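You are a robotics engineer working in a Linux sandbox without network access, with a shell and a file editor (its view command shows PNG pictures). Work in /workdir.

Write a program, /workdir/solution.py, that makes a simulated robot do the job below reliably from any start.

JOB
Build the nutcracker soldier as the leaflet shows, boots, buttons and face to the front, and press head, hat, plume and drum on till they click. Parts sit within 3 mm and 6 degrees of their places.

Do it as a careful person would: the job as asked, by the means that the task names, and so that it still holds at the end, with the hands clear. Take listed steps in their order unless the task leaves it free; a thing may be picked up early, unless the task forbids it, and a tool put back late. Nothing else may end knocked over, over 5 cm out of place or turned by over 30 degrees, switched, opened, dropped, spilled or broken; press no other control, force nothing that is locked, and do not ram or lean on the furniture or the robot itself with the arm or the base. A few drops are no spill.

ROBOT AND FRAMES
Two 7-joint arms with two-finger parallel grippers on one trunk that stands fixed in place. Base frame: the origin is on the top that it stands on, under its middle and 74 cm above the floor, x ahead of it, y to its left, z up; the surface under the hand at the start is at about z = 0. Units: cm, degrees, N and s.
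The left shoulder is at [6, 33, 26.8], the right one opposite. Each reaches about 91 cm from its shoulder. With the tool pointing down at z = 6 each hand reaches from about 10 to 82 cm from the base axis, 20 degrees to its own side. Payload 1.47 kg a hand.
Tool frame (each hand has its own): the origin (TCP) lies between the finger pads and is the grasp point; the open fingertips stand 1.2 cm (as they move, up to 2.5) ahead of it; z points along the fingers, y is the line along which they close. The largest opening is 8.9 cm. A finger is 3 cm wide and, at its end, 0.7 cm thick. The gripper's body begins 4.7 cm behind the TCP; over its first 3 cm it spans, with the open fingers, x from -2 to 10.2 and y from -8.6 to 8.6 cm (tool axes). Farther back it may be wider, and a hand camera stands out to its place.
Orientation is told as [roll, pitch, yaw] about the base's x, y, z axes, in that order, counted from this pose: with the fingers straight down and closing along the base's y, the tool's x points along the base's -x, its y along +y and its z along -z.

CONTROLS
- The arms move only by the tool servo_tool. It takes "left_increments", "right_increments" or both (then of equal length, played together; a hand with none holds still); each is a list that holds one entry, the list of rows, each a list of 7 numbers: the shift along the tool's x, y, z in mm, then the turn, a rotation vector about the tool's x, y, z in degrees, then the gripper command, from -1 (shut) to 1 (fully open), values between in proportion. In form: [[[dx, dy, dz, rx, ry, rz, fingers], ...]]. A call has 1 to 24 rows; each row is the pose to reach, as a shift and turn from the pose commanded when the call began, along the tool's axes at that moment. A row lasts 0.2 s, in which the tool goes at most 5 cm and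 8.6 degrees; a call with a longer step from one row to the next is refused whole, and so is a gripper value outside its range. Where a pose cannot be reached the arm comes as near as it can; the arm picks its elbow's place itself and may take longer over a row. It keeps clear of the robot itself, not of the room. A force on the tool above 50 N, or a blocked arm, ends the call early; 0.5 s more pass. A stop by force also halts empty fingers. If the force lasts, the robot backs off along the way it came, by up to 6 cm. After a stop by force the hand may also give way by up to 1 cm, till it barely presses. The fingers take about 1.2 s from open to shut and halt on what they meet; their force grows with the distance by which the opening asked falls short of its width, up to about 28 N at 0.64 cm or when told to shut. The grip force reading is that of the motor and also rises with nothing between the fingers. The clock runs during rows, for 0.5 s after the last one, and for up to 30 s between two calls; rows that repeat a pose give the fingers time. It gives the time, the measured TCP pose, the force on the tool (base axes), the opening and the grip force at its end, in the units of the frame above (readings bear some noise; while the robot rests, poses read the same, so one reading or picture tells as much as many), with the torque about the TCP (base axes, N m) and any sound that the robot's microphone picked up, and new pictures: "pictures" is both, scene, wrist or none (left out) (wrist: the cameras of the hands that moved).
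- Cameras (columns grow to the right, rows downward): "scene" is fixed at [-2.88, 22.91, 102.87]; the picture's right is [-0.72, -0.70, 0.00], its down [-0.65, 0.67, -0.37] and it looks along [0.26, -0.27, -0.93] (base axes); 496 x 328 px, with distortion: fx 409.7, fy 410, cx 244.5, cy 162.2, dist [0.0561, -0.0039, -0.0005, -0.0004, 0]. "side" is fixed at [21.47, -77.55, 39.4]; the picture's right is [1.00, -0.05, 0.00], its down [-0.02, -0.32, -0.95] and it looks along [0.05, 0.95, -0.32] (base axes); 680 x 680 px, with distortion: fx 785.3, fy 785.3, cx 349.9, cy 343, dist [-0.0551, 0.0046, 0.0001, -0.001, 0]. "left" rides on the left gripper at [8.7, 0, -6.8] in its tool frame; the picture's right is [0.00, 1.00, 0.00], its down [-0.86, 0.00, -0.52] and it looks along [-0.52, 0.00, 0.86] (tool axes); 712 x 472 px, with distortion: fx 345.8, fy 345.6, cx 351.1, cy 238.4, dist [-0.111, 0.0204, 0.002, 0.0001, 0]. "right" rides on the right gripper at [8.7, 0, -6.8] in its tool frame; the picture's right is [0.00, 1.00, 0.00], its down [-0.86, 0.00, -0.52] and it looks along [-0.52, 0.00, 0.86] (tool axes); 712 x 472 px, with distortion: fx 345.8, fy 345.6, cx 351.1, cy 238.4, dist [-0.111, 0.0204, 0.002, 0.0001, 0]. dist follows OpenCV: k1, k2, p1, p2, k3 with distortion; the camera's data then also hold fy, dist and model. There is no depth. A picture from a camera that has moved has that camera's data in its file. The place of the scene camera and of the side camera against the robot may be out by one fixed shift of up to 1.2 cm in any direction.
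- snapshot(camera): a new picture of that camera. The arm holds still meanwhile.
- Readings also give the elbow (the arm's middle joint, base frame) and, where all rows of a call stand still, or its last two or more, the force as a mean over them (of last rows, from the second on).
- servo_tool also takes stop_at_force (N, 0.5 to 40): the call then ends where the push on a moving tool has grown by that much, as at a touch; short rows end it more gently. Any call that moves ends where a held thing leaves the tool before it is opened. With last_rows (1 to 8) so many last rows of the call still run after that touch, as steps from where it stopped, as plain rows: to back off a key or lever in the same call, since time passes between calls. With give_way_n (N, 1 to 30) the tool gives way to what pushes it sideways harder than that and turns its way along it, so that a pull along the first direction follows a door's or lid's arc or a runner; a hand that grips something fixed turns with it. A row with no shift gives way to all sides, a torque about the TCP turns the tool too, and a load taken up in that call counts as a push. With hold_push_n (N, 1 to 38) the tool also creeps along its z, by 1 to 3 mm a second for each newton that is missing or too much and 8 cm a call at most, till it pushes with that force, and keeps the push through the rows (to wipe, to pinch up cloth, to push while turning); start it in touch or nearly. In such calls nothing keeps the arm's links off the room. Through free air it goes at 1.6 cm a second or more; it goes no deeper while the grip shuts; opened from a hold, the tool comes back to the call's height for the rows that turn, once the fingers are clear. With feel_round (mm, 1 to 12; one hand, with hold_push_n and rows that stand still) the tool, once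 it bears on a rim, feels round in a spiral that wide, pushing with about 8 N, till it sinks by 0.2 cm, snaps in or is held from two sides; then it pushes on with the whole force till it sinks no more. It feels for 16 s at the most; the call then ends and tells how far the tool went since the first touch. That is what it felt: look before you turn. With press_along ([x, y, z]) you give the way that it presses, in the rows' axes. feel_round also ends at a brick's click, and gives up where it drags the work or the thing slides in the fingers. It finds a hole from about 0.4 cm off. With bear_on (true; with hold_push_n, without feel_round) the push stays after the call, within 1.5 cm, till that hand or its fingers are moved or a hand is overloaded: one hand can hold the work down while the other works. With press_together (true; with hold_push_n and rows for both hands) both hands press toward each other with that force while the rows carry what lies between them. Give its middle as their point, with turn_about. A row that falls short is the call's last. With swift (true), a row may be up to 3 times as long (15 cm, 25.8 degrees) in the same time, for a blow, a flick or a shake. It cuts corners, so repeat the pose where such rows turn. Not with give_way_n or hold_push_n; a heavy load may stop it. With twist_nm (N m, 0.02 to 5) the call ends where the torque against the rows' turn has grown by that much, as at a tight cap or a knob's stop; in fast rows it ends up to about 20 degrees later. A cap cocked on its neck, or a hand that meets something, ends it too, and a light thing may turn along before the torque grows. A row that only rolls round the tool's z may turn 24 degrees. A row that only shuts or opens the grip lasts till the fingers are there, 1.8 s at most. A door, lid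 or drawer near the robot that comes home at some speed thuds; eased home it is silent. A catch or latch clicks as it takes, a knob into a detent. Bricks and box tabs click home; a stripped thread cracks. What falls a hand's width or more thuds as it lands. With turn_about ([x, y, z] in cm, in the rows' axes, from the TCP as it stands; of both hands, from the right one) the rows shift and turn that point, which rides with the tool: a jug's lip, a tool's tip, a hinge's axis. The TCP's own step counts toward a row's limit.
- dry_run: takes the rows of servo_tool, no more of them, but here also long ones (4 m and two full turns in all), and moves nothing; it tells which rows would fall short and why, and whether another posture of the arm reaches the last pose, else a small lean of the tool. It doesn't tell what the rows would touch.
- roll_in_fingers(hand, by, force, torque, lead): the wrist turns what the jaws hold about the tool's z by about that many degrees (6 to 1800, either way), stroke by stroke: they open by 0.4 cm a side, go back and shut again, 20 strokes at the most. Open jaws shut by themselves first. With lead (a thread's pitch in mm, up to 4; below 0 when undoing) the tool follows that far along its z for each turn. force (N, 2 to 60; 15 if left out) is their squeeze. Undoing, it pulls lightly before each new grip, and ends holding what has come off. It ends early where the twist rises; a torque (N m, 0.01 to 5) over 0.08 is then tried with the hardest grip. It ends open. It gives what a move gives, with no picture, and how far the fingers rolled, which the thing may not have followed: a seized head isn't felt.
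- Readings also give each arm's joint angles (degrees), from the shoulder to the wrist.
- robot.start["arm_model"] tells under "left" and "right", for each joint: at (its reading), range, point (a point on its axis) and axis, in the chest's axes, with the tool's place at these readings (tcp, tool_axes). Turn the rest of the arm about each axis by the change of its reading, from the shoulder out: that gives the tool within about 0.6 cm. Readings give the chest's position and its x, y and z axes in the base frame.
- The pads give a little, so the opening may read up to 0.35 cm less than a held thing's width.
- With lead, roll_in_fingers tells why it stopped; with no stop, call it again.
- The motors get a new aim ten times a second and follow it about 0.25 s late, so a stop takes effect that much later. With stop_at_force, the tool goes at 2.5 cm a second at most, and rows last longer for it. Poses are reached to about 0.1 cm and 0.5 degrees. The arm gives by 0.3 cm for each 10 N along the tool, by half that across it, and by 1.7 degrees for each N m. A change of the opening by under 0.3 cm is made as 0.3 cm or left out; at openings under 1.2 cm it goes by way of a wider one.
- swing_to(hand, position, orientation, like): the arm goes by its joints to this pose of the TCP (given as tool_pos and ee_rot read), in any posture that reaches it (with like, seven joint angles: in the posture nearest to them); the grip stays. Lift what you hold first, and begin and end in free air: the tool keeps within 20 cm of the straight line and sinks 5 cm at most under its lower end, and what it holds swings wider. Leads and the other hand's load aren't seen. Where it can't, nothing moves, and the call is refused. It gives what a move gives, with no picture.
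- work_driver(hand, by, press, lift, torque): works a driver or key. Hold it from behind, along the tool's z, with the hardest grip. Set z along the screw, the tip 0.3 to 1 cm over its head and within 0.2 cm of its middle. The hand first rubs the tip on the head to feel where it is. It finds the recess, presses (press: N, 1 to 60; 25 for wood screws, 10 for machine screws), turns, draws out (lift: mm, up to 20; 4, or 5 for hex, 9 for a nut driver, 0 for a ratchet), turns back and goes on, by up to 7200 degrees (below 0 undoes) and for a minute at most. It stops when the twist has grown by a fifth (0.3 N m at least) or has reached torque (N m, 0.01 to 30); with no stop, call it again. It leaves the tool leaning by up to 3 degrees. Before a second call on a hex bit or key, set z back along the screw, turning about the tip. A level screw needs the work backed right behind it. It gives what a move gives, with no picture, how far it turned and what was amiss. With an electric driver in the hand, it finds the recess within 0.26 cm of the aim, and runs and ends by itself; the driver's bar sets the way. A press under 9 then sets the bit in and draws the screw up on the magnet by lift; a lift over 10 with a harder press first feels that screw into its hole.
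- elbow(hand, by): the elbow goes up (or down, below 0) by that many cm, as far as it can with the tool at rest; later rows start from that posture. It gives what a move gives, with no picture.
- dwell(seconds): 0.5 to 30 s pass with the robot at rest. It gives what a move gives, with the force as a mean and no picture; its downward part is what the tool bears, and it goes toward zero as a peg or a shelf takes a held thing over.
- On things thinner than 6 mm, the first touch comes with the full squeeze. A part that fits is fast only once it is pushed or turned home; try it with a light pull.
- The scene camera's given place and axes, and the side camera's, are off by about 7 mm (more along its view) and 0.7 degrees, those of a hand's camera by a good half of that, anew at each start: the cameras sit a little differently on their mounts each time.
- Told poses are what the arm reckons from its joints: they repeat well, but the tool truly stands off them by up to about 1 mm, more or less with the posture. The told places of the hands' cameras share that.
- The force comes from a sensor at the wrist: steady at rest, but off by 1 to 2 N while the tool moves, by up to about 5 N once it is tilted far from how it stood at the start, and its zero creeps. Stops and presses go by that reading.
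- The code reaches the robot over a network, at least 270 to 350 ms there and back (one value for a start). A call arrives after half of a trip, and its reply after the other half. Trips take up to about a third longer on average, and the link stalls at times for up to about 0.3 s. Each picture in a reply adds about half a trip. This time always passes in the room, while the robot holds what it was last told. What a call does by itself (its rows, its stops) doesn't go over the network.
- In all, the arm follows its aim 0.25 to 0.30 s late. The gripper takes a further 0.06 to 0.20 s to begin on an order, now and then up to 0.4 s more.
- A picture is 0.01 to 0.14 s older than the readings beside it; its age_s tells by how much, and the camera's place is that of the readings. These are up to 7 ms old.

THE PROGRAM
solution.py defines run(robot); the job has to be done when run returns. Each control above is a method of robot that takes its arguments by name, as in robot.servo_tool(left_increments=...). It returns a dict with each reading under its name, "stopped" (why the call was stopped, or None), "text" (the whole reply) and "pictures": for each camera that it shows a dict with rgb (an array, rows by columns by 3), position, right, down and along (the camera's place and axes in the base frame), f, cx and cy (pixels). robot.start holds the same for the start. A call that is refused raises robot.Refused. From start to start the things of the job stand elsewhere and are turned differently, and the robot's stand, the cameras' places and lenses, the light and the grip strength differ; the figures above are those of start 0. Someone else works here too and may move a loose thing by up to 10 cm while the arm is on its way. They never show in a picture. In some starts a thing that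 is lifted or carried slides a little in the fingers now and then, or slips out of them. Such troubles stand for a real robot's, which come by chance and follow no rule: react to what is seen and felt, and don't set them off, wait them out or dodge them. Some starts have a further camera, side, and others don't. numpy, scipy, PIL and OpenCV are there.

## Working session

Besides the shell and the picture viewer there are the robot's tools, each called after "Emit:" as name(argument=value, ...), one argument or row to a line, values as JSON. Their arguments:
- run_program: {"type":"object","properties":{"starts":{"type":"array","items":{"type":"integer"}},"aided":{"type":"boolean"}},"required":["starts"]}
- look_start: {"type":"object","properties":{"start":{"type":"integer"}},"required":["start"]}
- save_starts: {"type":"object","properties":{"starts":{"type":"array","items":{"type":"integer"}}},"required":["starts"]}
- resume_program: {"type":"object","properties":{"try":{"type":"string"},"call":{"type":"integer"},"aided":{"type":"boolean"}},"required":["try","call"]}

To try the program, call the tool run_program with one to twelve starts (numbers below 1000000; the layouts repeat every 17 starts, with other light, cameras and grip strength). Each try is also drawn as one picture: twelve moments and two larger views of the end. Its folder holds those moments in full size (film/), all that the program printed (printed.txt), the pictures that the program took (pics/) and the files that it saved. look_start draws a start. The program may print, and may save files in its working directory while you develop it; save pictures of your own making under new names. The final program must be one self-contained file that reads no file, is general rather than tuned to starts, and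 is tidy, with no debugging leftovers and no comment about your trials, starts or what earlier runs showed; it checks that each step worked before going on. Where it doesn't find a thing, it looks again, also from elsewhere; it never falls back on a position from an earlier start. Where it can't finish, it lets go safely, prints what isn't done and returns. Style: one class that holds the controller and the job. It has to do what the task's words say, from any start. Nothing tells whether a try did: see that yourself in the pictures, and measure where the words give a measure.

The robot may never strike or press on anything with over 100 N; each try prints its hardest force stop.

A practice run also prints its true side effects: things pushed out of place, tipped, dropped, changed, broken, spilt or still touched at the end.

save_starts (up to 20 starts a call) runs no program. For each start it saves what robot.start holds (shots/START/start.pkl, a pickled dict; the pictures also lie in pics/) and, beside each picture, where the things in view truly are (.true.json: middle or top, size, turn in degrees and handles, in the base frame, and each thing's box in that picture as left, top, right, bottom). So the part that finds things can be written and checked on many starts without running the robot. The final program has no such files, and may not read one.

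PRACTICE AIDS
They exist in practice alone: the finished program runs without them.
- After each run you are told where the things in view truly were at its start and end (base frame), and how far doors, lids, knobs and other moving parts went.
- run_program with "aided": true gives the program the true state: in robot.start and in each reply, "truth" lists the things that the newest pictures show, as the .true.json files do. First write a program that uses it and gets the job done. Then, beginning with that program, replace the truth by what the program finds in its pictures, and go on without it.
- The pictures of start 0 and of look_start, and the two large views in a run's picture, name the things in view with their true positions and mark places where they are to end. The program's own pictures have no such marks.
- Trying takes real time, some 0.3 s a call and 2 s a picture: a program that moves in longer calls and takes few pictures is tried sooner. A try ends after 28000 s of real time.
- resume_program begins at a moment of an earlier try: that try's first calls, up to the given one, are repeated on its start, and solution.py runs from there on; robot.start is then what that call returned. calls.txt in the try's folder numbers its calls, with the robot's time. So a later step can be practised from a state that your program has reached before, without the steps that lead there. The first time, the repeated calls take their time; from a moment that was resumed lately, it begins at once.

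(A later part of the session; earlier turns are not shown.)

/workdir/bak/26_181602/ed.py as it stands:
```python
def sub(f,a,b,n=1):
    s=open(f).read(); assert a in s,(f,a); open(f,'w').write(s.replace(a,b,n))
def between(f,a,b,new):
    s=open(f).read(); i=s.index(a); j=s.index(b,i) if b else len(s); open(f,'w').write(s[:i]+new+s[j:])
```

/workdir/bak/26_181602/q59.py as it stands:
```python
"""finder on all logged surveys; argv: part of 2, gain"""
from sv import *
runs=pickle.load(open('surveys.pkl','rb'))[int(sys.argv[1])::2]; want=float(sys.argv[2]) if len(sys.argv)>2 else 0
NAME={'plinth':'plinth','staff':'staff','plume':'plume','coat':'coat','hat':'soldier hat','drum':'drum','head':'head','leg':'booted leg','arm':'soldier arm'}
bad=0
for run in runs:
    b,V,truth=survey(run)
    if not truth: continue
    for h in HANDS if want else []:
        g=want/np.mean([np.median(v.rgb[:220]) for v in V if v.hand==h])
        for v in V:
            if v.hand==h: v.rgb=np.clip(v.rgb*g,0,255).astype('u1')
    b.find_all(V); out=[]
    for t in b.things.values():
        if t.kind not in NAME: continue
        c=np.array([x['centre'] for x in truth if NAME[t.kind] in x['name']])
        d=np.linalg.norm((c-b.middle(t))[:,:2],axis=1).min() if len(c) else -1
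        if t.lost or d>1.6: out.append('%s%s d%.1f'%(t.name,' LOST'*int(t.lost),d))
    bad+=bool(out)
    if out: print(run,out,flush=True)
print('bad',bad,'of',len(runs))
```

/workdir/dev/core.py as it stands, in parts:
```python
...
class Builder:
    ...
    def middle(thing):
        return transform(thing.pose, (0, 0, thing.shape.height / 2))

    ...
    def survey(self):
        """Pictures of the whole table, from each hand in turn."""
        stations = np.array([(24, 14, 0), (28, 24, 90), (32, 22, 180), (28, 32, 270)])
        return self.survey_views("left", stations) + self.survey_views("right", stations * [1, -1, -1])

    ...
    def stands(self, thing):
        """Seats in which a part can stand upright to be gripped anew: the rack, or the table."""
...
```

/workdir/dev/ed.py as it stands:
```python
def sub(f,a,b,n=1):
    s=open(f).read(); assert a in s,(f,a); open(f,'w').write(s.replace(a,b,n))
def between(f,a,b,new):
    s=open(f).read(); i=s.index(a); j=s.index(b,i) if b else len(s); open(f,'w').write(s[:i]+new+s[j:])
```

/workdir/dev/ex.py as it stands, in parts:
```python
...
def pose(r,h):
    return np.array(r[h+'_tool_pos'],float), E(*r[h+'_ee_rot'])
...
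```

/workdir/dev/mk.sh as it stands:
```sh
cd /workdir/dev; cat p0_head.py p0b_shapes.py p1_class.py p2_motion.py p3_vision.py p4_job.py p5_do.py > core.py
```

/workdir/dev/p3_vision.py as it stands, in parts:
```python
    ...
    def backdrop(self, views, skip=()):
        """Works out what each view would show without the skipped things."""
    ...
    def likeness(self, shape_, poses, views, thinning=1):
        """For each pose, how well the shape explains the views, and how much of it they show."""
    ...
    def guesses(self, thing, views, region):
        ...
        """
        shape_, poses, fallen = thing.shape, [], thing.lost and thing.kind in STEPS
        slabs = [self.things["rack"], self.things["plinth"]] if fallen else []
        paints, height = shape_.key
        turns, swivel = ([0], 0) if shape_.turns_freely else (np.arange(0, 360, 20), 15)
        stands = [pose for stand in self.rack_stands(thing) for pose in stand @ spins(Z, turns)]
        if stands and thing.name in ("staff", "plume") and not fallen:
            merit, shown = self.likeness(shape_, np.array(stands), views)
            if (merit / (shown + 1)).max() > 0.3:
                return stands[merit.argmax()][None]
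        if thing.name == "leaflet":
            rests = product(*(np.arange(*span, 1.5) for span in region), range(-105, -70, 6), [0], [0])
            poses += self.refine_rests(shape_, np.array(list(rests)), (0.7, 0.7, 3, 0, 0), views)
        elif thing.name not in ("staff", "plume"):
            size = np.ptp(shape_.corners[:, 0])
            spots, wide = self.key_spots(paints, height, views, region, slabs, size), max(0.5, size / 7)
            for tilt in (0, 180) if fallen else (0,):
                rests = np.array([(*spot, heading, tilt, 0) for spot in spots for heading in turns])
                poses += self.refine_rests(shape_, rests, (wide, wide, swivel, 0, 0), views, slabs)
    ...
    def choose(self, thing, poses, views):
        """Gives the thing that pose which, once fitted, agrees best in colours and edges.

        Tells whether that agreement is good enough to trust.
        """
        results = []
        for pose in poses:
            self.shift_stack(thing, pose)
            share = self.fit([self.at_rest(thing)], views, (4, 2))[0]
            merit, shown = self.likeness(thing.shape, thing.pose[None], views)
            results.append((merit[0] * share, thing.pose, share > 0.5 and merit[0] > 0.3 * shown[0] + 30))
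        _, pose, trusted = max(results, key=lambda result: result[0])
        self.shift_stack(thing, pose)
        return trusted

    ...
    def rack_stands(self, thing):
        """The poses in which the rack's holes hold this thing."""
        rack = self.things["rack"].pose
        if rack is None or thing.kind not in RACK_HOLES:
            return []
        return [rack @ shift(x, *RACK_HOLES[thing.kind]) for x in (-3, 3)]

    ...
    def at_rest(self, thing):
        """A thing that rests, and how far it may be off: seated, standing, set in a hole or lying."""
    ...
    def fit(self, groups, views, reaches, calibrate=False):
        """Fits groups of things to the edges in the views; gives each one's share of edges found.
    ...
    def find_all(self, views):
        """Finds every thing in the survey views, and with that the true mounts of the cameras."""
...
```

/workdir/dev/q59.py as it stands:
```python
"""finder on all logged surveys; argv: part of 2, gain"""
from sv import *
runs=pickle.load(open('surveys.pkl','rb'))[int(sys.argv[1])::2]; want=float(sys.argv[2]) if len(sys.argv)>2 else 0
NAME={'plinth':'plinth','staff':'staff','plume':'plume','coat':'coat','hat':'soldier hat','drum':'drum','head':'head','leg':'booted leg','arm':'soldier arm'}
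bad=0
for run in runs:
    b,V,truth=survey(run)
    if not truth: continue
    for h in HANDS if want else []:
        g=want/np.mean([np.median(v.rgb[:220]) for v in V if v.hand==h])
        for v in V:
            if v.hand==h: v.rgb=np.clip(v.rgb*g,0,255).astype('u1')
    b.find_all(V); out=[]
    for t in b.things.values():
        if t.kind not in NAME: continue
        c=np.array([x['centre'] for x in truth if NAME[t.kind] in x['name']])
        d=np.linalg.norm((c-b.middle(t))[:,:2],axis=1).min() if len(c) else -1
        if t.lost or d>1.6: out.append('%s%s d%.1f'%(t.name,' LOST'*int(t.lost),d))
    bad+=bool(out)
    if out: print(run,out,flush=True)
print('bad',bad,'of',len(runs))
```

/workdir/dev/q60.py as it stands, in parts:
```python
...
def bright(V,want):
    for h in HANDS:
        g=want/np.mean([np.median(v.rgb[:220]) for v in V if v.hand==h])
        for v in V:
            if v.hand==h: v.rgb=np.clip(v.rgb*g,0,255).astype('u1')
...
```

```bash
cd /workdir/dev; export OMP_NUM_THREADS=1 OPENBLAS_NUM_THREADS=1; cat > q62.py <<'E'
from q60 import *
for run in sys.argv[2:]:
    b,V,truth=survey(run)
    if float(sys.argv[1]): bright(V,float(sys.argv[1]))
    b.find_all(V); t=b.things['plume']; c=[x['centre'] for x in truth if 'plume' in x['name']][0]
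    b.backdrop(V,['plume']); o=[]
    for s in b.rack_stands(t):
        t.pose=s; b.backdrop(V,['plume']); m,sh=b.likeness(t.shape,s[None],V); d=np.linalg.norm((b.middle(t)-c)[:2]); share=b.fit([b.at_rest(t)],V,(4,2))[0];m2,sh2=b.likeness(t.shape,t.pose[None],V)
        o.append('d%.1f m%.0f/%.0f share %.2f m%.0f'%(d,m[0],sh[0],share,m2[0]))
    print(run,o)
E
(python q62.py 168 019_start12 031_start108 032_start118 030_start1010 032_start1014 026_start109 033_start115 033_start127 > o1 2>&1 &  python q62.py 0 019_start12 031_start108 032_start118 030_start1010 032_start1014 026_start109 033_start120 032_start116 > o2 2>&1; wait); cat o1; echo; cat o2; sed -n 262,313p p3_vision.py
```

```text
019_start12 ['d0.0 m-53/308 share 0.72 m-43', 'd6.0 m-817/290 share 0.30 m-746']
031_start108 ['d0.0 m110/310 share 0.78 m105', 'd6.0 m-892/337 share 0.13 m-874']
032_start118 ['d0.0 m59/289 share 0.86 m53', 'd6.0 m-776/271 share 0.28 m-762']
030_start1010 ['d0.1 m-3/320 share 0.83 m19', 'd5.9 m-806/281 share 0.39 m-798']
032_start1014 ['d0.1 m13/341 share 0.69 m35', 'd6.0 m-849/299 share 0.40 m-867']
026_start109 ['d0.0 m75/330 share 0.88 m79', 'd6.0 m-809/295 share 0.37 m-785']
033_start115 ['d0.1 m137/204 share 0.87 m102', 'd5.9 m-798/285 share 0.19 m-805']
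033_start127 ['d0.0 m60/309 share 0.88 m59', 'd6.0 m-771/271 share 0.29 m-727']

019_start12 ['d0.0 m315/308 share 0.72 m327', 'd6.0 m-824/289 share 0.35 m-756']
031_start108 ['d0.0 m481/309 share 0.74 m473', 'd6.0 m-969/334 share 0.21 m-919']
032_start118 ['d0.0 m351/289 share 0.80 m357', 'd6.0 m-787/270 share 0.25 m-788']
030_start1010 ['d0.1 m240/320 share 0.83 m259', 'd5.9 m-811/280 share 0.38 m-814']
032_start1014 ['d0.0 m352/341 share 0.67 m401', 'd6.0 m-854/299 share 0.38 m-867']
026_start109 ['d0.0 m434/330 share 0.88 m451', 'd6.0 m-825/294 share 0.35 m-783']
033_start120 ['d0.0 m289/338 share 0.88 m291', 'd6.0 m-872/296 share 0.25 m-808']
032_start116 ['d0.2 m312/257 share 0.88 m322', 'd6.2 m-802/272 share 0.32 m-816']
            for g, thing, offset in members:
                thing.pose = frames[g] @ offset
            if calibrate:
                self.mount.update(zip(HANDS, frames[-2:]))
                for view, pose in zip(views, frames[count:]):
                    view.off = pose
        shares = []
        for g, group in enumerate(groups):
            miss, weight = np.hstack([np.zeros((2, 0))] + [[edges.miss, edges.weight]
                                                           for _, edges, slots in matches if slots[0] == g])
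            group.score = 1.5 * np.sum(weight * np.exp(-(miss / 1.5) ** 2) - 0.35)
            shares.append(np.mean((np.abs(miss) < 1.2) & (weight > 0.2)) if len(miss) > 12 else 0.0)
        return shares

    def find_all(self, views):
        """Finds every thing in the survey views, and with that the true mounts of the cameras."""
        self.backdrop(views)
        for thing in self.things.values():
            poses = self.guesses(thing, views, REGIONS.get(thing.name, PARTS_REGION))
            thing.pose, thing.views = poses[0], list(views)
            if thing.name == "leaflet":
                slabs = [self.things["rack"], self.things["plinth"]]
                self.fit([self.at_rest(slab) for slab in slabs], views, (10, 7, 5, 3), calibrate=True)
                self.fit([self.at_rest(thing)], views, (8, 5, 3))
                self.backdrop(views, skip=("rack", "plinth"))
                for slab in slabs:
                    self.face_right_way(slab, views)
                self.backdrop(views)
            elif thing.name != "glass":
                thing.lost = bool(thing.shape.tilts) and not self.choose(thing, poses, views)
                for view in views:
                    self.cover(view, thing)
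        for thing in self.things.values():
            if thing.kind in STEPS:
                self.find_spin(thing, views, self.at_rest)
        self.calibrate(views, (3, 2))

    def calibrate(self, views, reaches):
        """Fits the mounts of the cameras together with the places of the things."""
        known = [thing for thing in self.things.values() if thing.name not in REGIONS and not thing.lost]
        self.fit([self.at_rest(thing) for thing in known], views, reaches, calibrate=True)

    def face_right_way(self, thing, views):
        """Tells a slab from the same turned by half a turn, by its holes and what stands in them."""
        poses = thing.pose @ spins(Z, [0, 180])
        if thing.name == "rack":
            merit = [self.likeness(SHAPES["staff"], pose @ [shift(x, 7, 0.5) for x in (-3, 3)], views)[0].max()
                     for pose in poses]
        else:
            merit = self.likeness(thing.shape.marks, poses, views)[0]
        thing.pose = poses[np.argmax(merit)]
```

```bash
cd /workdir/dev; grep -n "RACK_HOLES =" -A2 p0*.py; cat > x3.py <<'E'
from ed import *
sub('p3_vision.py','''            if (merit / (shown + 1)).max() > 0.3:
                return stands[merit.argmax()][None]
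''','''            if (merit + 0.6 * shown).max() > 50:
                return stands[(merit + 0.6 * shown).argmax()][None]
''')
sub('p3_vision.py','''        Tells whether that agreement is good enough to trust.
''','''        Tells whether that agreement is good enough to trust. In the rack's holes, sharp edges are enough.
''')
sub('p3_vision.py','''            results.append((merit[0] * share, thing.pose, share > 0.5 and merit[0] > 0.3 * shown[0] + 30))
''','''            racked = any(np.abs(stand - thing.pose)[:3, 2:].max() < 0.5 for stand in self.rack_stands(thing))
            least = 30 + (-0.5 if racked and share > 0.65 else 0.3) * shown[0]
            results.append((merit[0] * share, thing.pose, share > 0.5 and merit[0] > least))
''')
E
PYTHONPATH=. python x3.py; sh mk.sh; export OMP_NUM_THREADS=1 OPENBLAS_NUM_THREADS=1; (timeout 570 python q59.py 0 > o1 2>&1 & timeout 570 python q59.py 1 > o2 2>&1; wait); cat o1 o2
```

```text
p0b_shapes.py:178:RACK_HOLES = {"leg": (-7, RACK_TOP - 1.3), "arm": (0, 0.5), "staff": (7, 0.5), "plume": (7, RACK_TOP - 1.2)}
p0b_shapes.py-179-# Where fingertips press on a part that clicks: the height on it and their opening.
p0b_shapes.py-180-PRESS_AT = {"head": (3.8, 1.4), "hat": (3.8, 0.0), "plume": (3.6, 0.5), "drum": (2.77, 0.0)}
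031_start112 ['other leg LOST d41.3']
bad 1 of 29
bad 0 of 29
```

```bash
cd /workdir/dev; export OMP_NUM_THREADS=1 OPENBLAS_NUM_THREADS=1; (timeout 570 python q59.py 0 180 > o1 2>&1 & timeout 570 python q59.py 1 80 > o2 2>&1; wait); cat o1 o2
```

```text
029_start4 ['head LOST d0.2']
bad 1 of 29
021_start13 ['hat LOST d0.0']
bad 1 of 29
```

```bash
cd /workdir/dev; grep -n "def stand_up" -B2 -A75 p5_do.py; grep -n "STAFF_HOLDS" p*.py; cat q53.py; grep -nE "audit staff|standup|reach staff" ../runs/033_start126/notes.txt | head -20
```

```text
358-            self.back_off(plan.hand, 4.0)
359-
360:    def stand_up(self, staff):
361-        """Grips the staff as it leans in its hole, brings it upright and eases the fingers off it."""
362-        upright = self.goal(staff.seat) @ turn(Z, self.deviation(staff, staff.seat)[2])
363-        choices = np.array([(height, side * slant, azimuth) for (height, slant), side, azimuth
364-                            in product(STAFF_HOLDS, (-1, 1), AZIMUTHS)])
365-        tools = np.array([staff.pose @ shift(z=height) @ turn(Z, azimuth) @ turn(Y, slant) @ TOOL_DOWN
366-                          @ shift(z=0.7 - fingertip(0.6)) for height, slant, azimuth in choices])
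367-        paths = np.stack([tools @ shift(z=-6.0), tools, tools], 1)
368-        for opening in (2.0, 1.5):
369-            plan = self.reach_for(staff, paths, -0.15 * choices[:, 0], opening, least=0.3)
370-            if plan:
371-                self.set_fingers(plan.hand, 0.0)
372-                self.note('standup', self.opening(plan.hand), np.round(plan.path[1][2, 2:], 2))
373-                self.move(plan.hand, [upright @ inverse(staff.pose) @ self.aim[plan.hand]], pace=0.1)
374-                self.set_fingers(plan.hand, self.opening(plan.hand) + EASING)
375-                self.set_fingers(plan.hand, opening)
376-                self.shift_stack(staff, upright)
377-                self.back_off(plan.hand, 6.0)
378-                return
379-
380-    def straighten(self, thing):
381-        """Grips a part that is in its seat, and turns and pushes it to its place; tells whether it got hold of it."""
382-        thing.gape = RELEASE
383-        seat, plan = thing.seat, self.plan_transfer(thing, [thing.seat])
384-        self.note('straighten', plan and round(plan.cost, 1))
385-        if not (plan and (plan.cost < 5 or thing.fault > 1) and self.take(thing, plan)):
386-            return False
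387-        twirl = turn(Z, self.deviation(thing, seat)[2] * thing.shape.turns_freely)
388-        pose = moved_by(self.goal(seat) @ twirl, seat.clicks * self.short_of(thing, seat) * Z)
389-        home = moved_by(pose @ inverse(thing.grip), 0.07 * Z)
390-        self.move(plan.hand, [home], pace=0.3, stop_at_force=8)
391-        self.move(plan.hand, [moved_by(home, -0.15 * self.way_out(seat))], pace=0.15, stop_at_force=6)
392-        if thing.hand:
393-            self.let_go(thing, pose)
394-        return True
395-
396-    def correct(self, thing):
397-        """Sets right what is amiss with a seated part. An arm that stands a little off is first just nudged."""
398-        short = self.short_of(thing, thing.seat)
399-        if not self.crooked(thing):
400-            self.press_with_fingertips(thing)
401-        elif thing.kind == "staff" and short < 0.2:
402-            self.stand_up(thing)
403-        elif thing.kind != "arm":
404-            self.straighten(thing)
405-        elif (0.08 < short < 0.85 and thing.corrections % 3 < 2) or not self.straighten(thing):
406-            self.nudge(thing)
407-
408-    # ------------------------------------------------------------------------- the job
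409-
410-    def audit(self, thing):
411-        """Looks at the figure from its front and measures a part, or for the plinth all parts.
412-
413-        A part in the hand hides too much, so then only the plinth is measured.
414-        """
415-        plinth = self.things["plinth"]
416-        whole, front = thing is plinth, np.degrees(np.arctan2(*plinth.pose[1::-1, 1]))
417-        target = transform(thing.pose, (0, 0, 10.0 if whole else min(thing.shape.height / 2, 2.5)))
418-        views = self.views_of(target, front + np.array([-25, 25]), 35, 27 if whole else 20)
419-        if not views:
420-            return
421-        self.backdrop(views)
422-        plinth.lost = self.fit([self.at_rest(plinth)], views, (8, 4, 2))[0] < 0.4
423-        for part in [] if plinth.lost or self.load(views[0].hand) else self.stack(plinth)[1:]:
424-            if part.seat and (whole or part is thing or (thing.seat and part.name == thing.seat.base)):
425-                self.measure(part, views)
426-
427-    def best_fit(self, part, poses, views):
428-        """Fits a seated part from each of the poses and keeps the best; gives its share of edges found."""
429-        fits = []
430-        for pose in poses:
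431-            self.shift_stack(part, pose)
432-            group = self.at_rest(part)
433-            fits.append((self.fit([group], views, (8, 4, 2))[0], group.score, part.pose))
434-        share, _, pose = max(fits, key=lambda each: each[1])
435-        self.shift_stack(part, pose)
p0b_shapes.py:208:STAFF_HOLDS = ((10.5, 60), (10.5, 75), (10.5, 90), (8.5, 45), (8.5, 75))  # heights and slants that miss its knob
p5_do.py:364:                            in product(STAFF_HOLDS, (-1, 1), AZIMUTHS)])
from st import *
HS=[(12,75),(12,90),(10.5,45),(10.5,60),(10.5,75),(10.5,90),(8.5,30),(8.5,45),(8.5,60),(8.5,75),(6.5,30),(6.5,45),(6.5,60),(5,45),(5,60)]
print(HS)
for run,n in [('032_start115',283),('032_start115',273),('031_start107',383),('031_start105',334),('031_start1006',312)]:
    b=cp(run,n); t=b.things['staff']; lean=(inverse(b.goal(t.seat))@t.pose)[:2,2]*57.3
    for op in (2.0,1.5):
      out=[]
      for H in HS:
        tools=np.array([t.pose@shift(z=H[0])@turn(Z,a)@turn(Y,s*H[1])@TOOL_DOWN@shift(z=.7-fingertip(.6)) for s in(-1,1) for a in AZIMUTHS])
        paths=np.stack([tools@shift(z=-6.),tools,tools],1); balls=hand_balls(op)
        room=np.minimum(b.room(densify(paths,1.5,15),balls,['staff']).min(1),np.where(b.room(tools,balls)>.15,9,-1)); ok=room>.0
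        best=-1
        if ok.any():
            c=np.min([b.assess(h,paths[ok],balls,b.parked_balls(OTHER[h]))[0] for h in HANDS],0); g=c<MARGINAL-5
            if g.any(): best=room[ok][g].max()
        out.append('%5.2f'%best)
      print(run[9:].ljust(4),op,np.round(lean,1),*out)
206:344 1028 staff audit staff 0.94 [-0.01  0.03  0.01] t 2.3 s 0.0 0.94
207:344 1028 staff reach staff 0 None
208:344 1028 staff reach staff 1 None
209:346 1033 staff audit staff 0.94 [-0.02  0.06  0.01] t 2.3 s 0.0 0.94
210:346 1033 staff reach staff 0 None
211:346 1033 staff reach staff 1 None
212:348 1038 staff audit staff 0.93 [-0.02  0.1   0.01] t 2.3 s 0.0 1.02
213:348 1038 staff reach staff 0 None
214:348 1038 staff reach staff 1 None
215:350 1043 staff audit staff 0.95 [-0.03  0.1   0.01] t 2.3 s 0.0 0.97
216:350 1043 staff reach staff 0 None
217:350 1043 staff reach staff 1 None
218:352 1047 staff audit staff 0.92 [-0.03  0.1   0.01] t 2.2 s 0.0 0.96
219:352 1047 staff reach staff 0 None
220:352 1047 staff reach staff 1 None
221:354 1052 staff audit staff 0.94 [-0.03  0.1  -0.  ] t 2.3 s 0.0 0.99
222:354 1052 staff reach staff 0 None
223:354 1052 staff reach staff 1 None
224:356 1057 staff audit staff 0.94 [-0.03  0.1   0.  ] t 2.2 s 0.0 0.97
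225:356 1057 staff reach staff 0 None
```

```bash
cd /workdir/dev; export OMP_NUM_THREADS=1 OPENBLAS_NUM_THREADS=1; ls ../runs/033_start126/ | grep cp | tr '\n' ' '; sed -i "s/^for run,n in .*/for run,n in [('033_start126',344)]:/" q53.py; python q53.py; grep -n "def reach_for" -A32 p5_do.py; python sv.py 031_start112 "other leg"; sed -n 190,206p ../runs/033_start126/notes.txt
```

```text
cp107.pkl cp123.pkl cp149.pkl cp173.pkl cp205.pkl cp219.pkl cp248.pkl cp262.pkl cp280.pkl cp298.pkl cp300.pkl cp315.pkl cp317.pkl cp327.pkl cp344.pkl cp346.pkl cp348.pkl cp350.pkl cp352.pkl cp354.pkl cp356.pkl cp358.pkl cp375.pkl cp377.pkl cp52.pkl cp83.pkl [(12, 75), (12, 90), (10.5, 45), (10.5, 60), (10.5, 75), (10.5, 90), (8.5, 30), (8.5, 45), (8.5, 60), (8.5, 75), (6.5, 30), (6.5, 45), (6.5, 60), (5, 45), (5, 60)]
126  2.0 [2.  1.1] -1.00 -1.00  0.26 -1.00 -1.00 -1.00 -1.00 -1.00 -1.00 -1.00  0.22  0.16 -1.00  0.81  1.00
126  1.5 [2.  1.1] -1.00 -1.00  0.18 -1.00 -1.00 -1.00 -1.00 -1.00 -1.00  0.20  0.24  0.19 -1.00  0.84  1.00
244:    def reach_for(self, thing, paths, costs, opening, least=0.15):
245-        """Takes the handier hand, with this opening, along the best of these paths (n, 3, 4, 4) to
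246-        its second pose, from which on it may touch the thing; gives the plan, or None.
247-
248-        The hand keeps at least so much room from all other things.
249-        """
250-        balls = hand_balls(opening)
251-        room = self.room(paths[:, 1], balls)
252-        paths, costs, room = paths[room > 0.15], costs[room > 0.15], room[room > 0.15]
253-        if not len(paths):
254-            return None
255-        for tools in densify(paths[:, 1::-1], 1.5, 15.0).swapaxes(0, 1):
256-            clear = room > 0.15
257-            room[clear] = np.minimum(room[clear], self.room(tools[clear], balls))
258-        for tools in densify(paths, 1.5, 15.0).swapaxes(0, 1):
259-            clear = room > 0.15
260-            others = self.room(tools[clear], balls, [thing.name])
261-            room[clear] = np.minimum(room[clear], others) * (others > least)
262-        costs = np.where(room > 0.15, costs - room, np.inf)
263-        plans = [self.cheapest(hand, paths, costs, balls, self.parked_balls(OTHER[hand])) for hand in HANDS]
264-        plan = min(filter(None, plans), key=lambda each: each.cost + self.parked(each.hand), default=None)
265-        self.note('reach', thing.name, np.isfinite(costs).sum(), plan and (plan.hand, round(plan.cost, 1), plan.index))
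266-        if not plan or plan.cost > MARGINAL - 5:
267-            return None
268-        self.set_fingers(plan.hand, opening)
269-        if self.start_of(plan.hand, plan.path[None], np.zeros(1)) is None:
270-            return None
271-        return plan if self.move(plan.hand, plan.path[1:2], pace=1.0, stop_at_force=4) else None
272-
273-    def pushes(self, thing):
274-        """The level shifts by which a part can slide, each with a cost that falls with the room it gains."""
275-        balls = self.load_balls(thing, thing.pose)
276-        slabs = [self.things[name] for name in ("rack", "plinth")]
spots [[25.5, 23.5], [36.5, 46.0], [-1.0, 53.0], [0.5, -9.0], [7.0, 0.0], [1.5, 43.0]]
spots [[25.5, 24.5], [37.0, 47.5], [-2.5, 54.5], [-0.5, 44.0], [-0.5, -10.0], [35.5, 44.5], [5.5, 0.5]]
spots [[36.5, 46.0], [-1.0, 53.0], [0.5, -9.0], [7.0, 0.0], [1.5, 43.0], [56.0, 45.0]]
spots [[37.0, 47.5], [-2.5, 54.5], [-0.5, 44.0], [-0.5, -10.0], [35.5, 44.5], [5.5, 0.5], [56.0, 45.0]]
[-4.16 53.05  3.32] tilt 50 merit0 166 merit 166 shown 100 share 0.00 [0, 203, -37, 0, 0, 0, 0, 0] [0, 88, 12, 0, 0, 0, 0, 0]
[-3.56 51.95  2.82] tilt 58 merit0 153 merit 153 shown 76 share 0.00 [0, 164, -6, 0, 0, 0, 0, -5] [0, 72, 2, 0, 0, 0, 0, 2]
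[-3.46 51.9   2.22] tilt 70 merit0 147 merit 147 shown 79 share 0.00 [0, 175, -24, 0, 0, 0, 0, -4] [0, 70, 8, 0, 0, 0, 0, 1]
[-3.43 51.81  2.94] tilt 72 merit0 143 merit 142 shown 101 share 0.00 [0, 180, -27, 0, 0, 0, 0, -11] [0, 87, 9, 0, 0, 0, 0, 5]
[('other leg', True)]
[{'name': 'booted leg', 'centre': [36.8, 47.7, 1.1], 'size': [2.1, 3.2, 9.6], 'yaw': 154.0, 'tilt': 100, 'foot_top_z': [-1.3, 3.5]}, {'name': 'booted leg', 'centre': [25.6, 24.3, 4.8], 'size': [2.1, 3.2, 9.6], 'yaw': -32.0, 'tilt': 0, 'foot_top_z': [0.0, 9.6]}, {'name': 'booted leg', 'centre': [36.8, 47.7, 1.1], 'size': [2.1, 3.2, 9.6], 'yaw': 154.0, 'tilt': 100, 'foot_top_z': [-1.3, 3.5]}]
321 959 staff moved late
322 961 staff recover ['staff']
327 982 staff refind staff True [42.08 24.55  8.35] 0
327 982 staff still lost []
327 982 staff plan 1.6 left plinth 1.0 [  0.     1.37   7.07 110.4  110.4  -29.58]
329 990 staff inspect 0.01 0.0 []
333 998 staff grip [-0.01 -0.07  0.   -0.09  0.14 -0.14]
333 998 staff firm 0.98 47 [ 0.   -0.   -0.   -0.01  0.   -0.  ]
335 1008 staff firm 1.00 50 [-0.01 -0.   -0.   -0.    0.1   0.  ]
335 1008 staff line True [ 1.15  0.46  4.23  0.09  0.3  -0.32] [-0.01 -0.   -0.   -0.    0.1   0.  ]
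336 1010 staff firm 0.98 46 [ 0.    0.01 -0.    0.04 -0.03 -0.  ]
336 1010 staff line True [ 0.02  0.04  1.75  0.14  0.03 -0.15] [ 0.    0.01 -0.    0.04 -0.03 -0.  ]
337 1013 staff STOP touch
337 1013 staff in [-0.63  0.03 -1.03  0.15  0.14  0.2 ] 1.20
338 1018 staff stirred -0.00
339 1019 staff home -0.01
344 1028 staff audit staff 0.94 [-0.01  0.03  0.01] t 2.3 s 0.0 0.94
```

```bash
cd /workdir/dev; cat > x3.py <<'E'
from ed import *
sub('p0b_shapes.py','''STAFF_HOLDS = ((10.5, 60), (10.5, 75), (10.5, 90), (8.5, 45), (8.5, 75))  # heights and slants that miss its knob
''','''# The heights and slants at which fingers may hold the seated staff.
STAFF_HOLDS = ((10.5, 45), (10.5, 60), (10.5, 75), (10.5, 90), (8.5, 45), (8.5, 75), (6.5, 45), (5.0, 45), (5.0, 60))
''')
E
PYTHONPATH=. python x3.py; sh mk.sh; sh bak.sh; cat resume.txt; cp stub.py ../solution.py; cat stub.py; sed -n 200,210p p0b_shapes.py; grep -n '"staff"' p0b_shapes.py
```

```text
019_start5 231
import sys
sys.path.insert(0,'/workdir/dev')
from dev import run
}


# ------------------------------------------------------------------------------ grasps

# How much wider than a part the fingers open to take it, to take it in a tight place and to let it go.
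GAPE, NARROW_GAPE, RELEASE = 1.6, 0.7, 1.1
EASING = 0.25  # by so much the fingers open first, so that they guide the staff without gripping it
# The heights and slants at which fingers may hold the seated staff.
STAFF_HOLDS = ((10.5, 45), (10.5, 60), (10.5, 75), (10.5, 90), (8.5, 45), (8.5, 75), (6.5, 45), (5.0, 45), (5.0, 60))
# Where a peg is tried, beside its place as seen, and turned by how much. The figure rides up over
168:    "staff": shape(
175:THINGS = ("plinth", "rack", "leaflet", "tin", "staff", "plume", "coat", "hat", "drum", "head",
178:RACK_HOLES = {"leg": (-7, RACK_TOP - 1.3), "arm": (0, 0.5), "staff": (7, 0.5), "plume": (7, RACK_TOP - 1.2)}
198:    "staff": [seat_on("plinth", shift(-5.6, -1.2, 0.42), 1.38)],
220:         "staff": [turn(Z, way) @ turn(X, 2.7) for way in range(0, 360, 60)],
```

Emit:
run_program(
  starts=[120,125,126,128,129,130,131,132,133,134],
  aided=true,
)

```text
start 120: the program ran to its end; ended at 1181 s after 386 calls; force stops 0; side effects: none; picture: runs/034_start120/film.png
truly, at the start (base frame, cm): nutcracker plinth middle [38.7, -1.9, 1.6], turned -80.0 degrees; booted leg middle [46.2, 21.0, 1.1], turned 170.0 degrees; booted leg middle [18.6, 22.6, 4.8], turned -32.0 degrees; soldier coat middle [13.8, 5.1, 3.9], turned -91.0 degrees; soldier arm middle [21.7, 6.0, 3.7], turned 104.0 degrees; soldier arm middle [29.1, 38.7, 3.7], turned 48.0 degrees; gilt staff middle [42.2, 25.1, 8.3], turned -88.0 degrees; soldier head middle [25.3, -11.0, 1.9], turned -147.0 degrees; soldier hat middle [40.5, -14.4, 1.9], turned -161.0 degrees; hat plume middle [41.8, 30.9, 3.2], turned -88.0 degrees; toy drum middle [29.6, -22.5, 1.4], turned -117.0 degrees; nutcracker leaflet middle [57.6, 7.2, 13.3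], turned -89.0 degrees; drying rack middle [34.9, 27.7, 1.2], turned -88.0 degrees; wood stain tin middle [36.5, -44.0, 5.9], turned -105.0 degrees; art brush middle [39.0, 53.2, 12.6], turned -72.0 degrees
truly, at the end (base frame, cm): nutcracker plinth middle [38.8, -1.8, 1.6], turned -80.0 degrees; booted leg middle [39.3, -2.9, 5.3], turned -81.0 degrees; booted leg middle [38.8, -0.5, 5.3], turned -80.0 degrees; soldier coat middle [39.6, -1.6, 12.7], turned -79.0 degrees; soldier arm middle [39.0, 1.1, 11.6], turned 101.0 degrees; soldier arm middle [40.1, -4.3, 11.6], turned -79.0 degrees; gilt staff middle [36.6, 3.6, 8.2], turned 175.0 degrees; soldier head middle [39.3, -1.7, 17.8], turned -79.0 degrees; soldier hat middle [39.6, -1.6, 20.9], turned -60.0 degrees; hat plume middle [39.6, -1.6, 23.6], turned 71.0 degrees; toy drum middle [36.8, -6.5, 3.2], turned 119.0 degrees
The soldier is built.
real 1281 cpu 130 mem 262

start 125: the program ran to its end; ended at 1152 s after 375 calls; force stops 0; side effects: none; picture: runs/034_start125/film.png
truly, at the start (base frame, cm): nutcracker plinth middle [21.9, 6.6, 1.6], turned -43.0 degrees; booted leg middle [3.0, 10.1, 1.1], turned -59.0 degrees; booted leg middle [9.1, 22.6, 4.8], turned 51.0 degrees; soldier coat middle [-1.7, -13.6, 3.9], turned 137.0 degrees; soldier arm middle [39.3, 26.9, 3.7], turned -100.0 degrees; soldier arm middle [14.1, -10.5, 3.7], turned 150.0 degrees; gilt staff middle [30.7, 22.8, 8.3], turned -92.0 degrees; soldier head middle [16.8, -27.1, 1.9], turned -103.0 degrees; soldier hat middle [27.1, -7.2, 1.9], turned 5.0 degrees; hat plume middle [30.8, 28.7, 3.2], turned -92.0 degrees; toy drum middle [25.8, -22.4, 1.4], turned -103.0 degrees; art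 brush middle [29.0, 48.2, 12.6], turned -72.0 degrees; art brush middle [30.0, 48.8, 12.6], turned -40.0 degrees; nutcracker leaflet middle [50.2, -0.8, 13.3], turned -89.0 degrees; art brush middle [30.5, 50.5, 12.6], turned 8.0 degrees; art brush middle [29.8, 51.5, 12.5], turned 5.0 degrees
truly, at the end (base frame, cm): nutcracker plinth middle [21.7, 6.7, 1.6], turned -43.0 degrees; booted leg middle [22.8, 6.0, 5.3], turned -43.0 degrees; booted leg middle [21.0, 7.7, 5.3], turned -43.0 degrees; soldier coat middle [22.3, 7.3, 12.7], turned -42.0 degrees; soldier arm middle [24.3, 5.5, 11.6], turned -42.0 degrees; soldier arm middle [20.3, 9.1, 11.6], turned 138.0 degrees; gilt staff middle [16.8, 9.6, 8.2], turned 107.0 degrees; soldier head middle [22.1, 7.1, 17.8], turned -42.0 degrees; soldier hat middle [22.3, 7.3, 20.9], turned -65.0 degrees; hat plume middle [22.3, 7.3, 23.6], turned -175.0 degrees; toy drum middle [23.0, 1.7, 3.2], turned -175.0 degrees
The soldier is built.
real 1254 cpu 148 mem 250

start 126: the program ran to its end; ended at 1117 s after 389 calls; force stops 0; side effects: none; picture: runs/034_start126/film.png
truly, at the start (base frame, cm): nutcracker plinth middle [32.6, -1.9, 1.6], turned -59.0 degrees; booted leg middle [53.6, 24.4, 1.5], turned -86.0 degrees; booted leg middle [41.9, 12.5, 4.8], turned 40.0 degrees; soldier coat middle [11.5, -20.6, 3.9], turned 179.0 degrees; soldier arm middle [22.7, 13.2, 3.7], turned -65.0 degrees; soldier arm middle [19.9, 4.5, 3.7], turned -151.0 degrees; gilt staff middle [42.2, 24.7, 8.3], turned -81.0 degrees; soldier head middle [20.8, -21.1, 1.9], turned 167.0 degrees; soldier hat middle [42.6, -15.8, 1.9], turned -72.0 degrees; hat plume middle [41.1, 30.5, 3.2],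 turned -81.0 degrees; toy drum middle [34.4, -21.1, 1.4], turned 66.0 degrees; drying rack middle [34.7, 26.4, 1.2], turned -81.0 degrees; nutcracker leaflet middle [58.8, -4.6, 13.3], turned -91.0 degrees; art brush middle [39.0, 48.2, 12.6], turned -72.0 degrees; art brush middle [40.0, 48.8, 12.6], turned -40.0 degrees; art brush middle [40.5, 50.5, 12.6], turned 8.0 degrees
truly, at the end (base frame, cm): nutcracker plinth middle [32.6, -1.8, 1.6], turned -59.0 degrees; booted leg middle [33.5, -2.7, 5.3], turned -59.0 degrees; booted leg middle [32.2, -0.6, 5.3], turned -59.0 degrees; soldier coat middle [33.3, -1.4, 12.7], turned -59.0 degrees; soldier arm middle [31.9, 0.9, 11.6], turned 121.0 degrees; soldier arm middle [34.7, -3.7, 11.6], turned -59.0 degrees; gilt staff middle [28.7, 2.4, 8.2], turned 75.0 degrees; soldier head middle [33.1, -1.5, 17.8], turned -57.0 degrees; soldier hat middle [33.3, -1.4, 20.9], turned -114.0 degrees; hat plume middle [33.3, -1.4, 23.6], turned 153.0 degrees; toy drum middle [32.5, -6.9, 3.2], turned 97.0 degrees
The soldier is built.
real 1212 cpu 96 mem 227

start 128: the program ran to its end; ended at 968 s after 329 calls; force stops 0; side effects: none; picture: runs/034_start128/film.png
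truly, at the start (base frame, cm): nutcracker plinth middle [37.0, 6.9, 1.6], turned 22.0 degrees; booted leg middle [45.8, 37.7, 1.1], turned 26.0 degrees; booted leg middle [43.7, 35.9, 4.8], turned -116.0 degrees; soldier coat middle [16.5, 0.2, 3.9], turned -53.0 degrees; soldier arm middle [20.3, 21.2, 3.7], turned 20.0 degrees; soldier arm middle [33.3, 18.8, 3.7], turned -90.0 degrees; gilt staff middle [36.0, 28.8, 8.3], turned -87.0 degrees; soldier head middle [19.0, -15.4, 1.9], turned -175.0 degrees; soldier hat middle [42.7, -8.6, 1.9], turned -5.0 degrees; hat plume middle [35.5, 34.7, 3.2], turned -87.0 degrees; toy drum middle [43.9, -14.9, 1.4], turned -93.0 degrees; nutcracker leaflet middle [60.1, 8.9, 13.3], turned -91.0 degrees; art brush middle [39.0, 58.2, 12.6], turned -72.0 degrees; drying rack middle [28.6, 31.3, 1.2], turned -87.0 degrees; art brush middle [40.0, 58.8, 12.6], turned -40.0 degrees; art brush middle [40.5, 60.5, 12.6], turned 8.0 degrees
truly, at the end (base frame, cm): nutcracker plinth middle [36.9, 6.7, 1.6], turned 22.0 degrees; booted leg middle [35.6, 6.4, 5.3], turned 22.0 degrees; booted leg middle [38.0, 7.4, 5.3], turned 23.0 degrees; soldier coat middle [36.6, 7.4, 12.7], turned 23.0 degrees; soldier arm middle [34.1, 6.3, 11.6], turned -157.0 degrees; soldier arm middle [39.0, 8.5, 11.6], turned 22.0 degrees; gilt staff middle [32.2, 3.4, 8.2], turned -156.0 degrees; soldier head middle [36.7, 7.1, 17.8], turned 24.0 degrees; soldier hat middle [36.6, 7.4, 20.9], turned -87.0 degrees; hat plume middle [36.6, 7.4, 23.6], turned -156.0 degrees; toy drum middle [41.9, 5.7, 3.2], turned -26.0 degrees
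The soldier is built.
real 1119 cpu 94 mem 226

start 129: the program ran to its end; ended at 1138 s after 410 calls; force stops 0; side effects: none; picture: runs/034_start129/film.png
truly, at the start (base frame, cm): nutcracker plinth middle [27.0, 8.0, 1.6], turned -110.0 degrees; booted leg middle [36.8, 47.7, 1.1], turned 154.0 degrees; booted leg middle [25.6, 24.3, 4.8], turned -32.0 degrees; soldier coat middle [14.5, 1.6, 3.9], turned -159.0 degrees; soldier arm middle [5.6, 22.0, 3.7], turned -87.0 degrees; soldier arm middle [7.8, 15.2, 3.7], turned -139.0 degrees; gilt staff middle [31.5, 29.5, 8.3], turned -86.0 degrees; soldier head middle [7.6, -17.7, 1.9], turned -180.0 degrees; soldier hat middle [30.9, -8.4, 1.9], turned -109.0 degrees; hat plume middle [30.9, 35.3, 3.2], turned -86.0 degrees; toy drum middle [31.3, -19.8, 1.4], turned -73.0 degrees; nutcracker leaflet middle [50.0, 10.2, 13.3], turned -92.0 degrees; art brush middle [29.0, 58.2, 12.6], turned -72.0 degrees; art brush middle [30.0, 58.8, 12.6], turned -40.0 degrees; drying rack middle [24.1, 31.9, 1.2], turned -86.0 degrees; art brush middle [30.5, 60.5, 12.6], turned 8.0 degrees
truly, at the end (base frame, cm): nutcracker plinth middle [26.6, 8.2, 1.6], turned -111.0 degrees; booted leg middle [26.5, 6.9, 5.3], turned -112.0 degrees; booted leg middle [27.3, 9.2, 5.3], turned -111.0 degrees; soldier coat middle [27.4, 7.9, 12.7], turned -109.0 degrees; soldier arm middle [28.3, 10.4, 11.6], turned 70.0 degrees; soldier arm middle [26.4, 5.4, 11.6], turned -109.0 degrees; gilt staff middle [27.5, 13.9, 8.2], turned 82.0 degrees; soldier head middle [27.1, 8.0, 17.8], turned -111.0 degrees; soldier hat middle [27.4, 7.9, 20.9], turned 79.0 degrees; hat plume middle [27.4, 7.9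, 23.6], turned -169.0 degrees; toy drum middle [22.5, 5.1, 3.2], turned 43.0 degrees
The soldier is built.
real 1289 cpu 122 mem 214

start 130: the program ran to its end; ended at 1671 s after 555 calls; force stops 0; side effects: none; picture: runs/034_start130/film.png
truly, at the start (base frame, cm): nutcracker plinth middle [37.8, 7.6, 1.6], turned 8.0 degrees; booted leg middle [20.6, 44.2, 1.0], turned -176.0 degrees; booted leg middle [19.1, 21.4, 1.1], turned -167.0 degrees; soldier coat middle [41.3, 21.6, 3.9], turned 24.0 degrees; soldier arm middle [25.1, 50.5, 3.7], turned -143.0 degrees; soldier arm middle [14.3, 24.8, 3.7], turned -147.0 degrees; gilt staff middle [39.9, 30.2, 8.3], turned -90.0 degrees; soldier head middle [24.1, -18.0, 1.9], turned 114.0 degrees; soldier hat middle [26.0, -5.2, 1.9], turned 45.0 degrees; hat plume middle [39.7, 36.1, 3.2], turned -90.0 degrees; toy drum middle [34.3, -16.7, 1.4], turned -162.0 degrees; nutcracker leaflet middle [58.4, -1.9, 13.3], turned -93.0 degrees; drying rack middle [32.7, 33.0, 1.2], turned -90.0 degrees; art brush middle [39.0, 58.2, 12.6], turned -72.0 degrees; art brush middle [40.0, 58.8, 12.6], turned -40.0 degrees; art brush middle [40.5, 60.5, 12.6], turned 8.0 degrees
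truly, at the end (base frame, cm): nutcracker plinth middle [32.7, 9.5, 1.6], turned 8.0 degrees; booted leg middle [33.9, 9.9, 5.3], turned 9.0 degrees; booted leg middle [31.4, 9.5, 5.3], turned 8.0 degrees; soldier coat middle [32.6, 10.2, 12.7], turned 9.0 degrees; soldier arm middle [35.2, 10.7, 11.6], turned 9.0 degrees; soldier arm middle [29.9, 9.8, 11.6], turned -172.0 degrees; gilt staff middle [27.3, 7.4, 8.2], turned 131.0 degrees; soldier head middle [32.6, 10.0, 17.8], turned 9.0 degrees; soldier hat middle [32.6, 10.2, 20.9], turned -172.0 degrees; hat plume middle [32.6, 10.2, 23.6], turned 7.0 degrees; toy drum middle [37.3, 7.3, 3.2], turned -78.0 degrees
The soldier is built.
real 1729 cpu 171 mem 312

start 131: the program ran to its end; ended at 863 s after 299 calls; force stops 0; side effects: none; picture: runs/034_start131/film.png
truly, at the start (base frame, cm): nutcracker plinth middle [38.0, -0.9, 1.6], turned 2.0 degrees; booted leg middle [30.1, 18.5, 2.8], turned 41.0 degrees; booted leg middle [52.9, 33.1, 4.8], turned 140.0 degrees; soldier coat middle [21.5, -7.9, 3.9], turned -105.0 degrees; soldier arm middle [21.3, 34.7, 3.7], turned -50.0 degrees; soldier arm middle [46.2, 11.4, 3.7], turned 32.0 degrees; gilt staff middle [43.7, 24.1, 8.3], turned -90.0 degrees; soldier head middle [17.4, -16.4, 2.6], turned -105.0 degrees; soldier hat middle [45.2, -12.6, 1.9], turned -88.0 degrees; hat plume middle [43.5, 30.0, 3.2], turned -90.0 degrees; toy drum middle [26.6, -20.9, 1.4], turned -83.0 degrees; drying rack middle [36.5, 27.0, 1.2], turned -90.0 degrees; art brush middle [44.0, 53.2, 12.6], turned -72.0 degrees; art brush middle [45.0, 53.8, 12.6], turned -40.0 degrees; nutcracker leaflet middle [63.1, 8.0, 13.3], turned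 -93.0 degrees; art brush middle [45.5, 55.5, 12.6], turned 8.0 degrees
truly, at the end (base frame, cm): nutcracker plinth middle [38.1, -0.9, 1.6], turned 2.0 degrees; booted leg middle [39.4, -0.6, 5.3], turned 1.0 degrees; booted leg middle [36.9, -0.7, 5.3], turned 3.0 degrees; soldier coat middle [38.1, -0.1, 12.7], turned 2.0 degrees; soldier arm middle [35.5, -0.1, 11.6], turned -179.0 degrees; soldier arm middle [40.8, -0.1, 11.6], turned 1.0 degrees; gilt staff middle [32.5, -2.4, 8.2], turned 163.0 degrees; soldier head middle [38.1, -0.4, 17.8], turned 1.0 degrees; soldier hat middle [38.1, -0.1, 20.9], turned 19.0 degrees; hat plume middle [38.1, -0.1, 23.6], turned -134.0 degrees; toy drum middle [42.5, -3.6, 3.2], turned -171.0 degrees
The soldier is built.
real 972 cpu 85 mem 226

start 132: the program ran to its end; ended at 1068 s after 348 calls; force stops 0; side effects: none; picture: runs/034_start132/film.png
truly, at the start (base frame, cm): nutcracker plinth middle [18.6, 8.8, 1.6], turned 1.0 degrees; booted leg middle [32.1, 42.8, 3.3], turned 31.0 degrees; booted leg middle [37.4, 25.4, 4.8], turned 71.0 degrees; soldier coat middle [42.5, -21.6, 3.9], turned -164.0 degrees; soldier arm middle [43.4, 38.2, 3.7], turned -71.0 degrees; soldier arm middle [22.7, 20.8, 3.7], turned -75.0 degrees; gilt staff middle [33.7, 34.1, 8.3], turned -90.0 degrees; soldier head middle [22.4, -17.0, 1.9], turned 100.0 degrees; soldier hat middle [18.3, -4.4, 1.9], turned -90.0 degrees; hat plume middle [33.5, 39.9, 3.2], turned -91.0 degrees; toy drum middle [18.0, -11.5, 1.4], turned -57.0 degrees; art brush middle [34.0, 63.2, 12.6], turned -72.0 degrees; art brush middle [35.0, 63.8, 12.6], turned -40.0 degrees; art brush middle [35.5, 65.5, 12.6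], turned 8.0 degrees; art brush middle [34.8, 66.5, 12.5], turned 5.0 degrees; nutcracker leaflet middle [51.6, 6.3, 13.3], turned -92.0 degrees
truly, at the end (base frame, cm): nutcracker plinth middle [18.7, 8.8, 1.6], turned 2.0 degrees; booted leg middle [19.9, 9.1, 5.3], turned 2.0 degrees; booted leg middle [17.4, 9.0, 5.3], turned 0.0 degrees; soldier coat middle [18.6, 9.6, 12.7], turned 2.0 degrees; soldier arm middle [21.4, 9.7, 11.6], turned 2.0 degrees; soldier arm middle [16.0, 9.6, 11.6], turned -179.0 degrees; gilt staff middle [13.1, 7.4, 8.2], turned -170.0 degrees; soldier head middle [18.7, 9.3, 17.8], turned 3.0 degrees; soldier hat middle [18.6, 9.6, 20.9], turned -95.0 degrees; hat plume middle [18.6, 9.6, 23.6], turned -178.0 degrees; toy drum middle [23.0, 6.1, 3.2], turned -70.0 degrees
The soldier is built.
real 1182 cpu 96 mem 236

start 133: the program ran to its end; ended at 971 s after 330 calls; force stops 0; side effects: none; picture: runs/034_start133/film.png
truly, at the start (base frame, cm): nutcracker plinth middle [35.3, 14.5, 1.6], turned 93.0 degrees; booted leg middle [53.7, 33.4, 1.1], turned -3.0 degrees; booted leg middle [24.4, 32.6, 4.8], turned 16.0 degrees; soldier coat middle [31.1, -22.8, 3.9], turned -101.0 degrees; soldier arm middle [19.9, 12.3, 3.7], turned -112.0 degrees; soldier arm middle [48.0, 22.3, 3.7], turned 29.0 degrees; gilt staff middle [35.7, 35.7, 8.3], turned -100.0 degrees; soldier head middle [30.7, -11.3, 1.9], turned -165.0 degrees; soldier hat middle [48.0, 4.4, 1.9], turned -155.0 degrees; hat plume middle [36.6, 41.6, 3.2], turned -100.0 degrees; toy drum middle [46.9, -13.6, 1.4], turned -107.0 degrees; art brush middle [44.0, 63.2, 12.6], turned -72.0 degrees; art brush middle [45.0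, 63.8, 12.6], turned -40.0 degrees; art brush middle [45.5, 65.5, 12.6], turned 8.0 degrees; art brush middle [44.8, 66.5, 12.5], turned 5.0 degrees; drying rack middle [29.2, 39.8, 1.2], turned -100.0 degrees
truly, at the end (base frame, cm): nutcracker plinth middle [35.2, 14.5, 1.6], turned 93.0 degrees; booted leg middle [35.0, 13.2, 5.3], turned 94.0 degrees; booted leg middle [34.9, 15.8, 5.3], turned 94.0 degrees; soldier coat middle [34.4, 14.4, 12.7], turned 93.0 degrees; soldier arm middle [34.3, 17.1, 11.6], turned 94.0 degrees; soldier arm middle [34.5, 11.7, 11.6], turned -87.0 degrees; gilt staff middle [36.8, 9.0, 8.2], turned -146.0 degrees; soldier head middle [34.7, 14.5, 17.8], turned 93.0 degrees; soldier hat middle [34.4, 14.4, 20.9], turned 55.0 degrees; hat plume middle [34.4, 14.4, 23.6], turned -102.0 degrees; toy drum middle [37.8, 19.0, 3.2], turned 77.0 degrees
The soldier is built.
real 1111 cpu 92 mem 226

start 134: the program ran to its end; ended at 903 s after 313 calls; force stops 0; side effects: none; picture: runs/034_start134/film.png
truly, at the start (base frame, cm): nutcracker plinth middle [44.2, 13.6, 1.6], turned 70.0 degrees; booted leg middle [15.2, 44.2, 1.1], turned -100.0 degrees; booted leg middle [34.3, 49.0, 4.8], turned 25.0 degrees; soldier coat middle [12.2, -0.4, 3.9], turned 75.0 degrees; soldier arm middle [28.7, 16.2, 3.7], turned 5.0 degrees; soldier arm middle [50.6, 25.9, 3.7], turned 162.0 degrees; gilt staff middle [48.8, 35.8, 8.3], turned -98.0 degrees; soldier head middle [31.1, -12.7, 1.9], turned -13.0 degrees; soldier hat middle [48.2, -4.2, 1.9], turned 110.0 degrees; hat plume middle [49.5, 41.7, 3.2], turned -98.0 degrees; toy drum middle [39.1, -10.7, 1.4], turned -60.0 degrees; art brush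 middle [44.0, 63.2, 12.6], turned -72.0 degrees; art brush middle [44.8, 66.5, 12.5], turned 5.0 degrees; art brush middle [45.0, 63.8, 12.6], turned -40.0 degrees; art brush middle [45.5, 65.5, 12.6], turned 8.0 degrees; nutcracker leaflet middle [65.2, 18.8, 13.3], turned -89.0 degrees
truly, at the end (base frame, cm): nutcracker plinth middle [44.3, 13.5, 1.6], turned 70.0 degrees; booted leg middle [43.6, 12.3, 5.3], turned 68.0 degrees; booted leg middle [44.4, 14.7, 5.3], turned 71.0 degrees; soldier coat middle [43.6, 13.7, 12.7], turned 70.0 degrees; soldier arm middle [42.6, 11.1, 11.6], turned -111.0 degrees; soldier arm middle [44.5, 16.2, 11.6], turned 71.0 degrees; gilt staff middle [43.5, 7.7, 8.2], turned 157.0 degrees; soldier head middle [43.8, 13.6, 17.8], turned 70.0 degrees; soldier hat middle [43.6, 13.7, 20.9], turned 135.0 degrees; hat plume middle [43.6, 13.7, 23.6], turned 129.0 degrees; toy drum middle [48.4, 16.6, 3.2], turned 14.0 degrees
The soldier is built.
real 1044 cpu 93 mem 219
```

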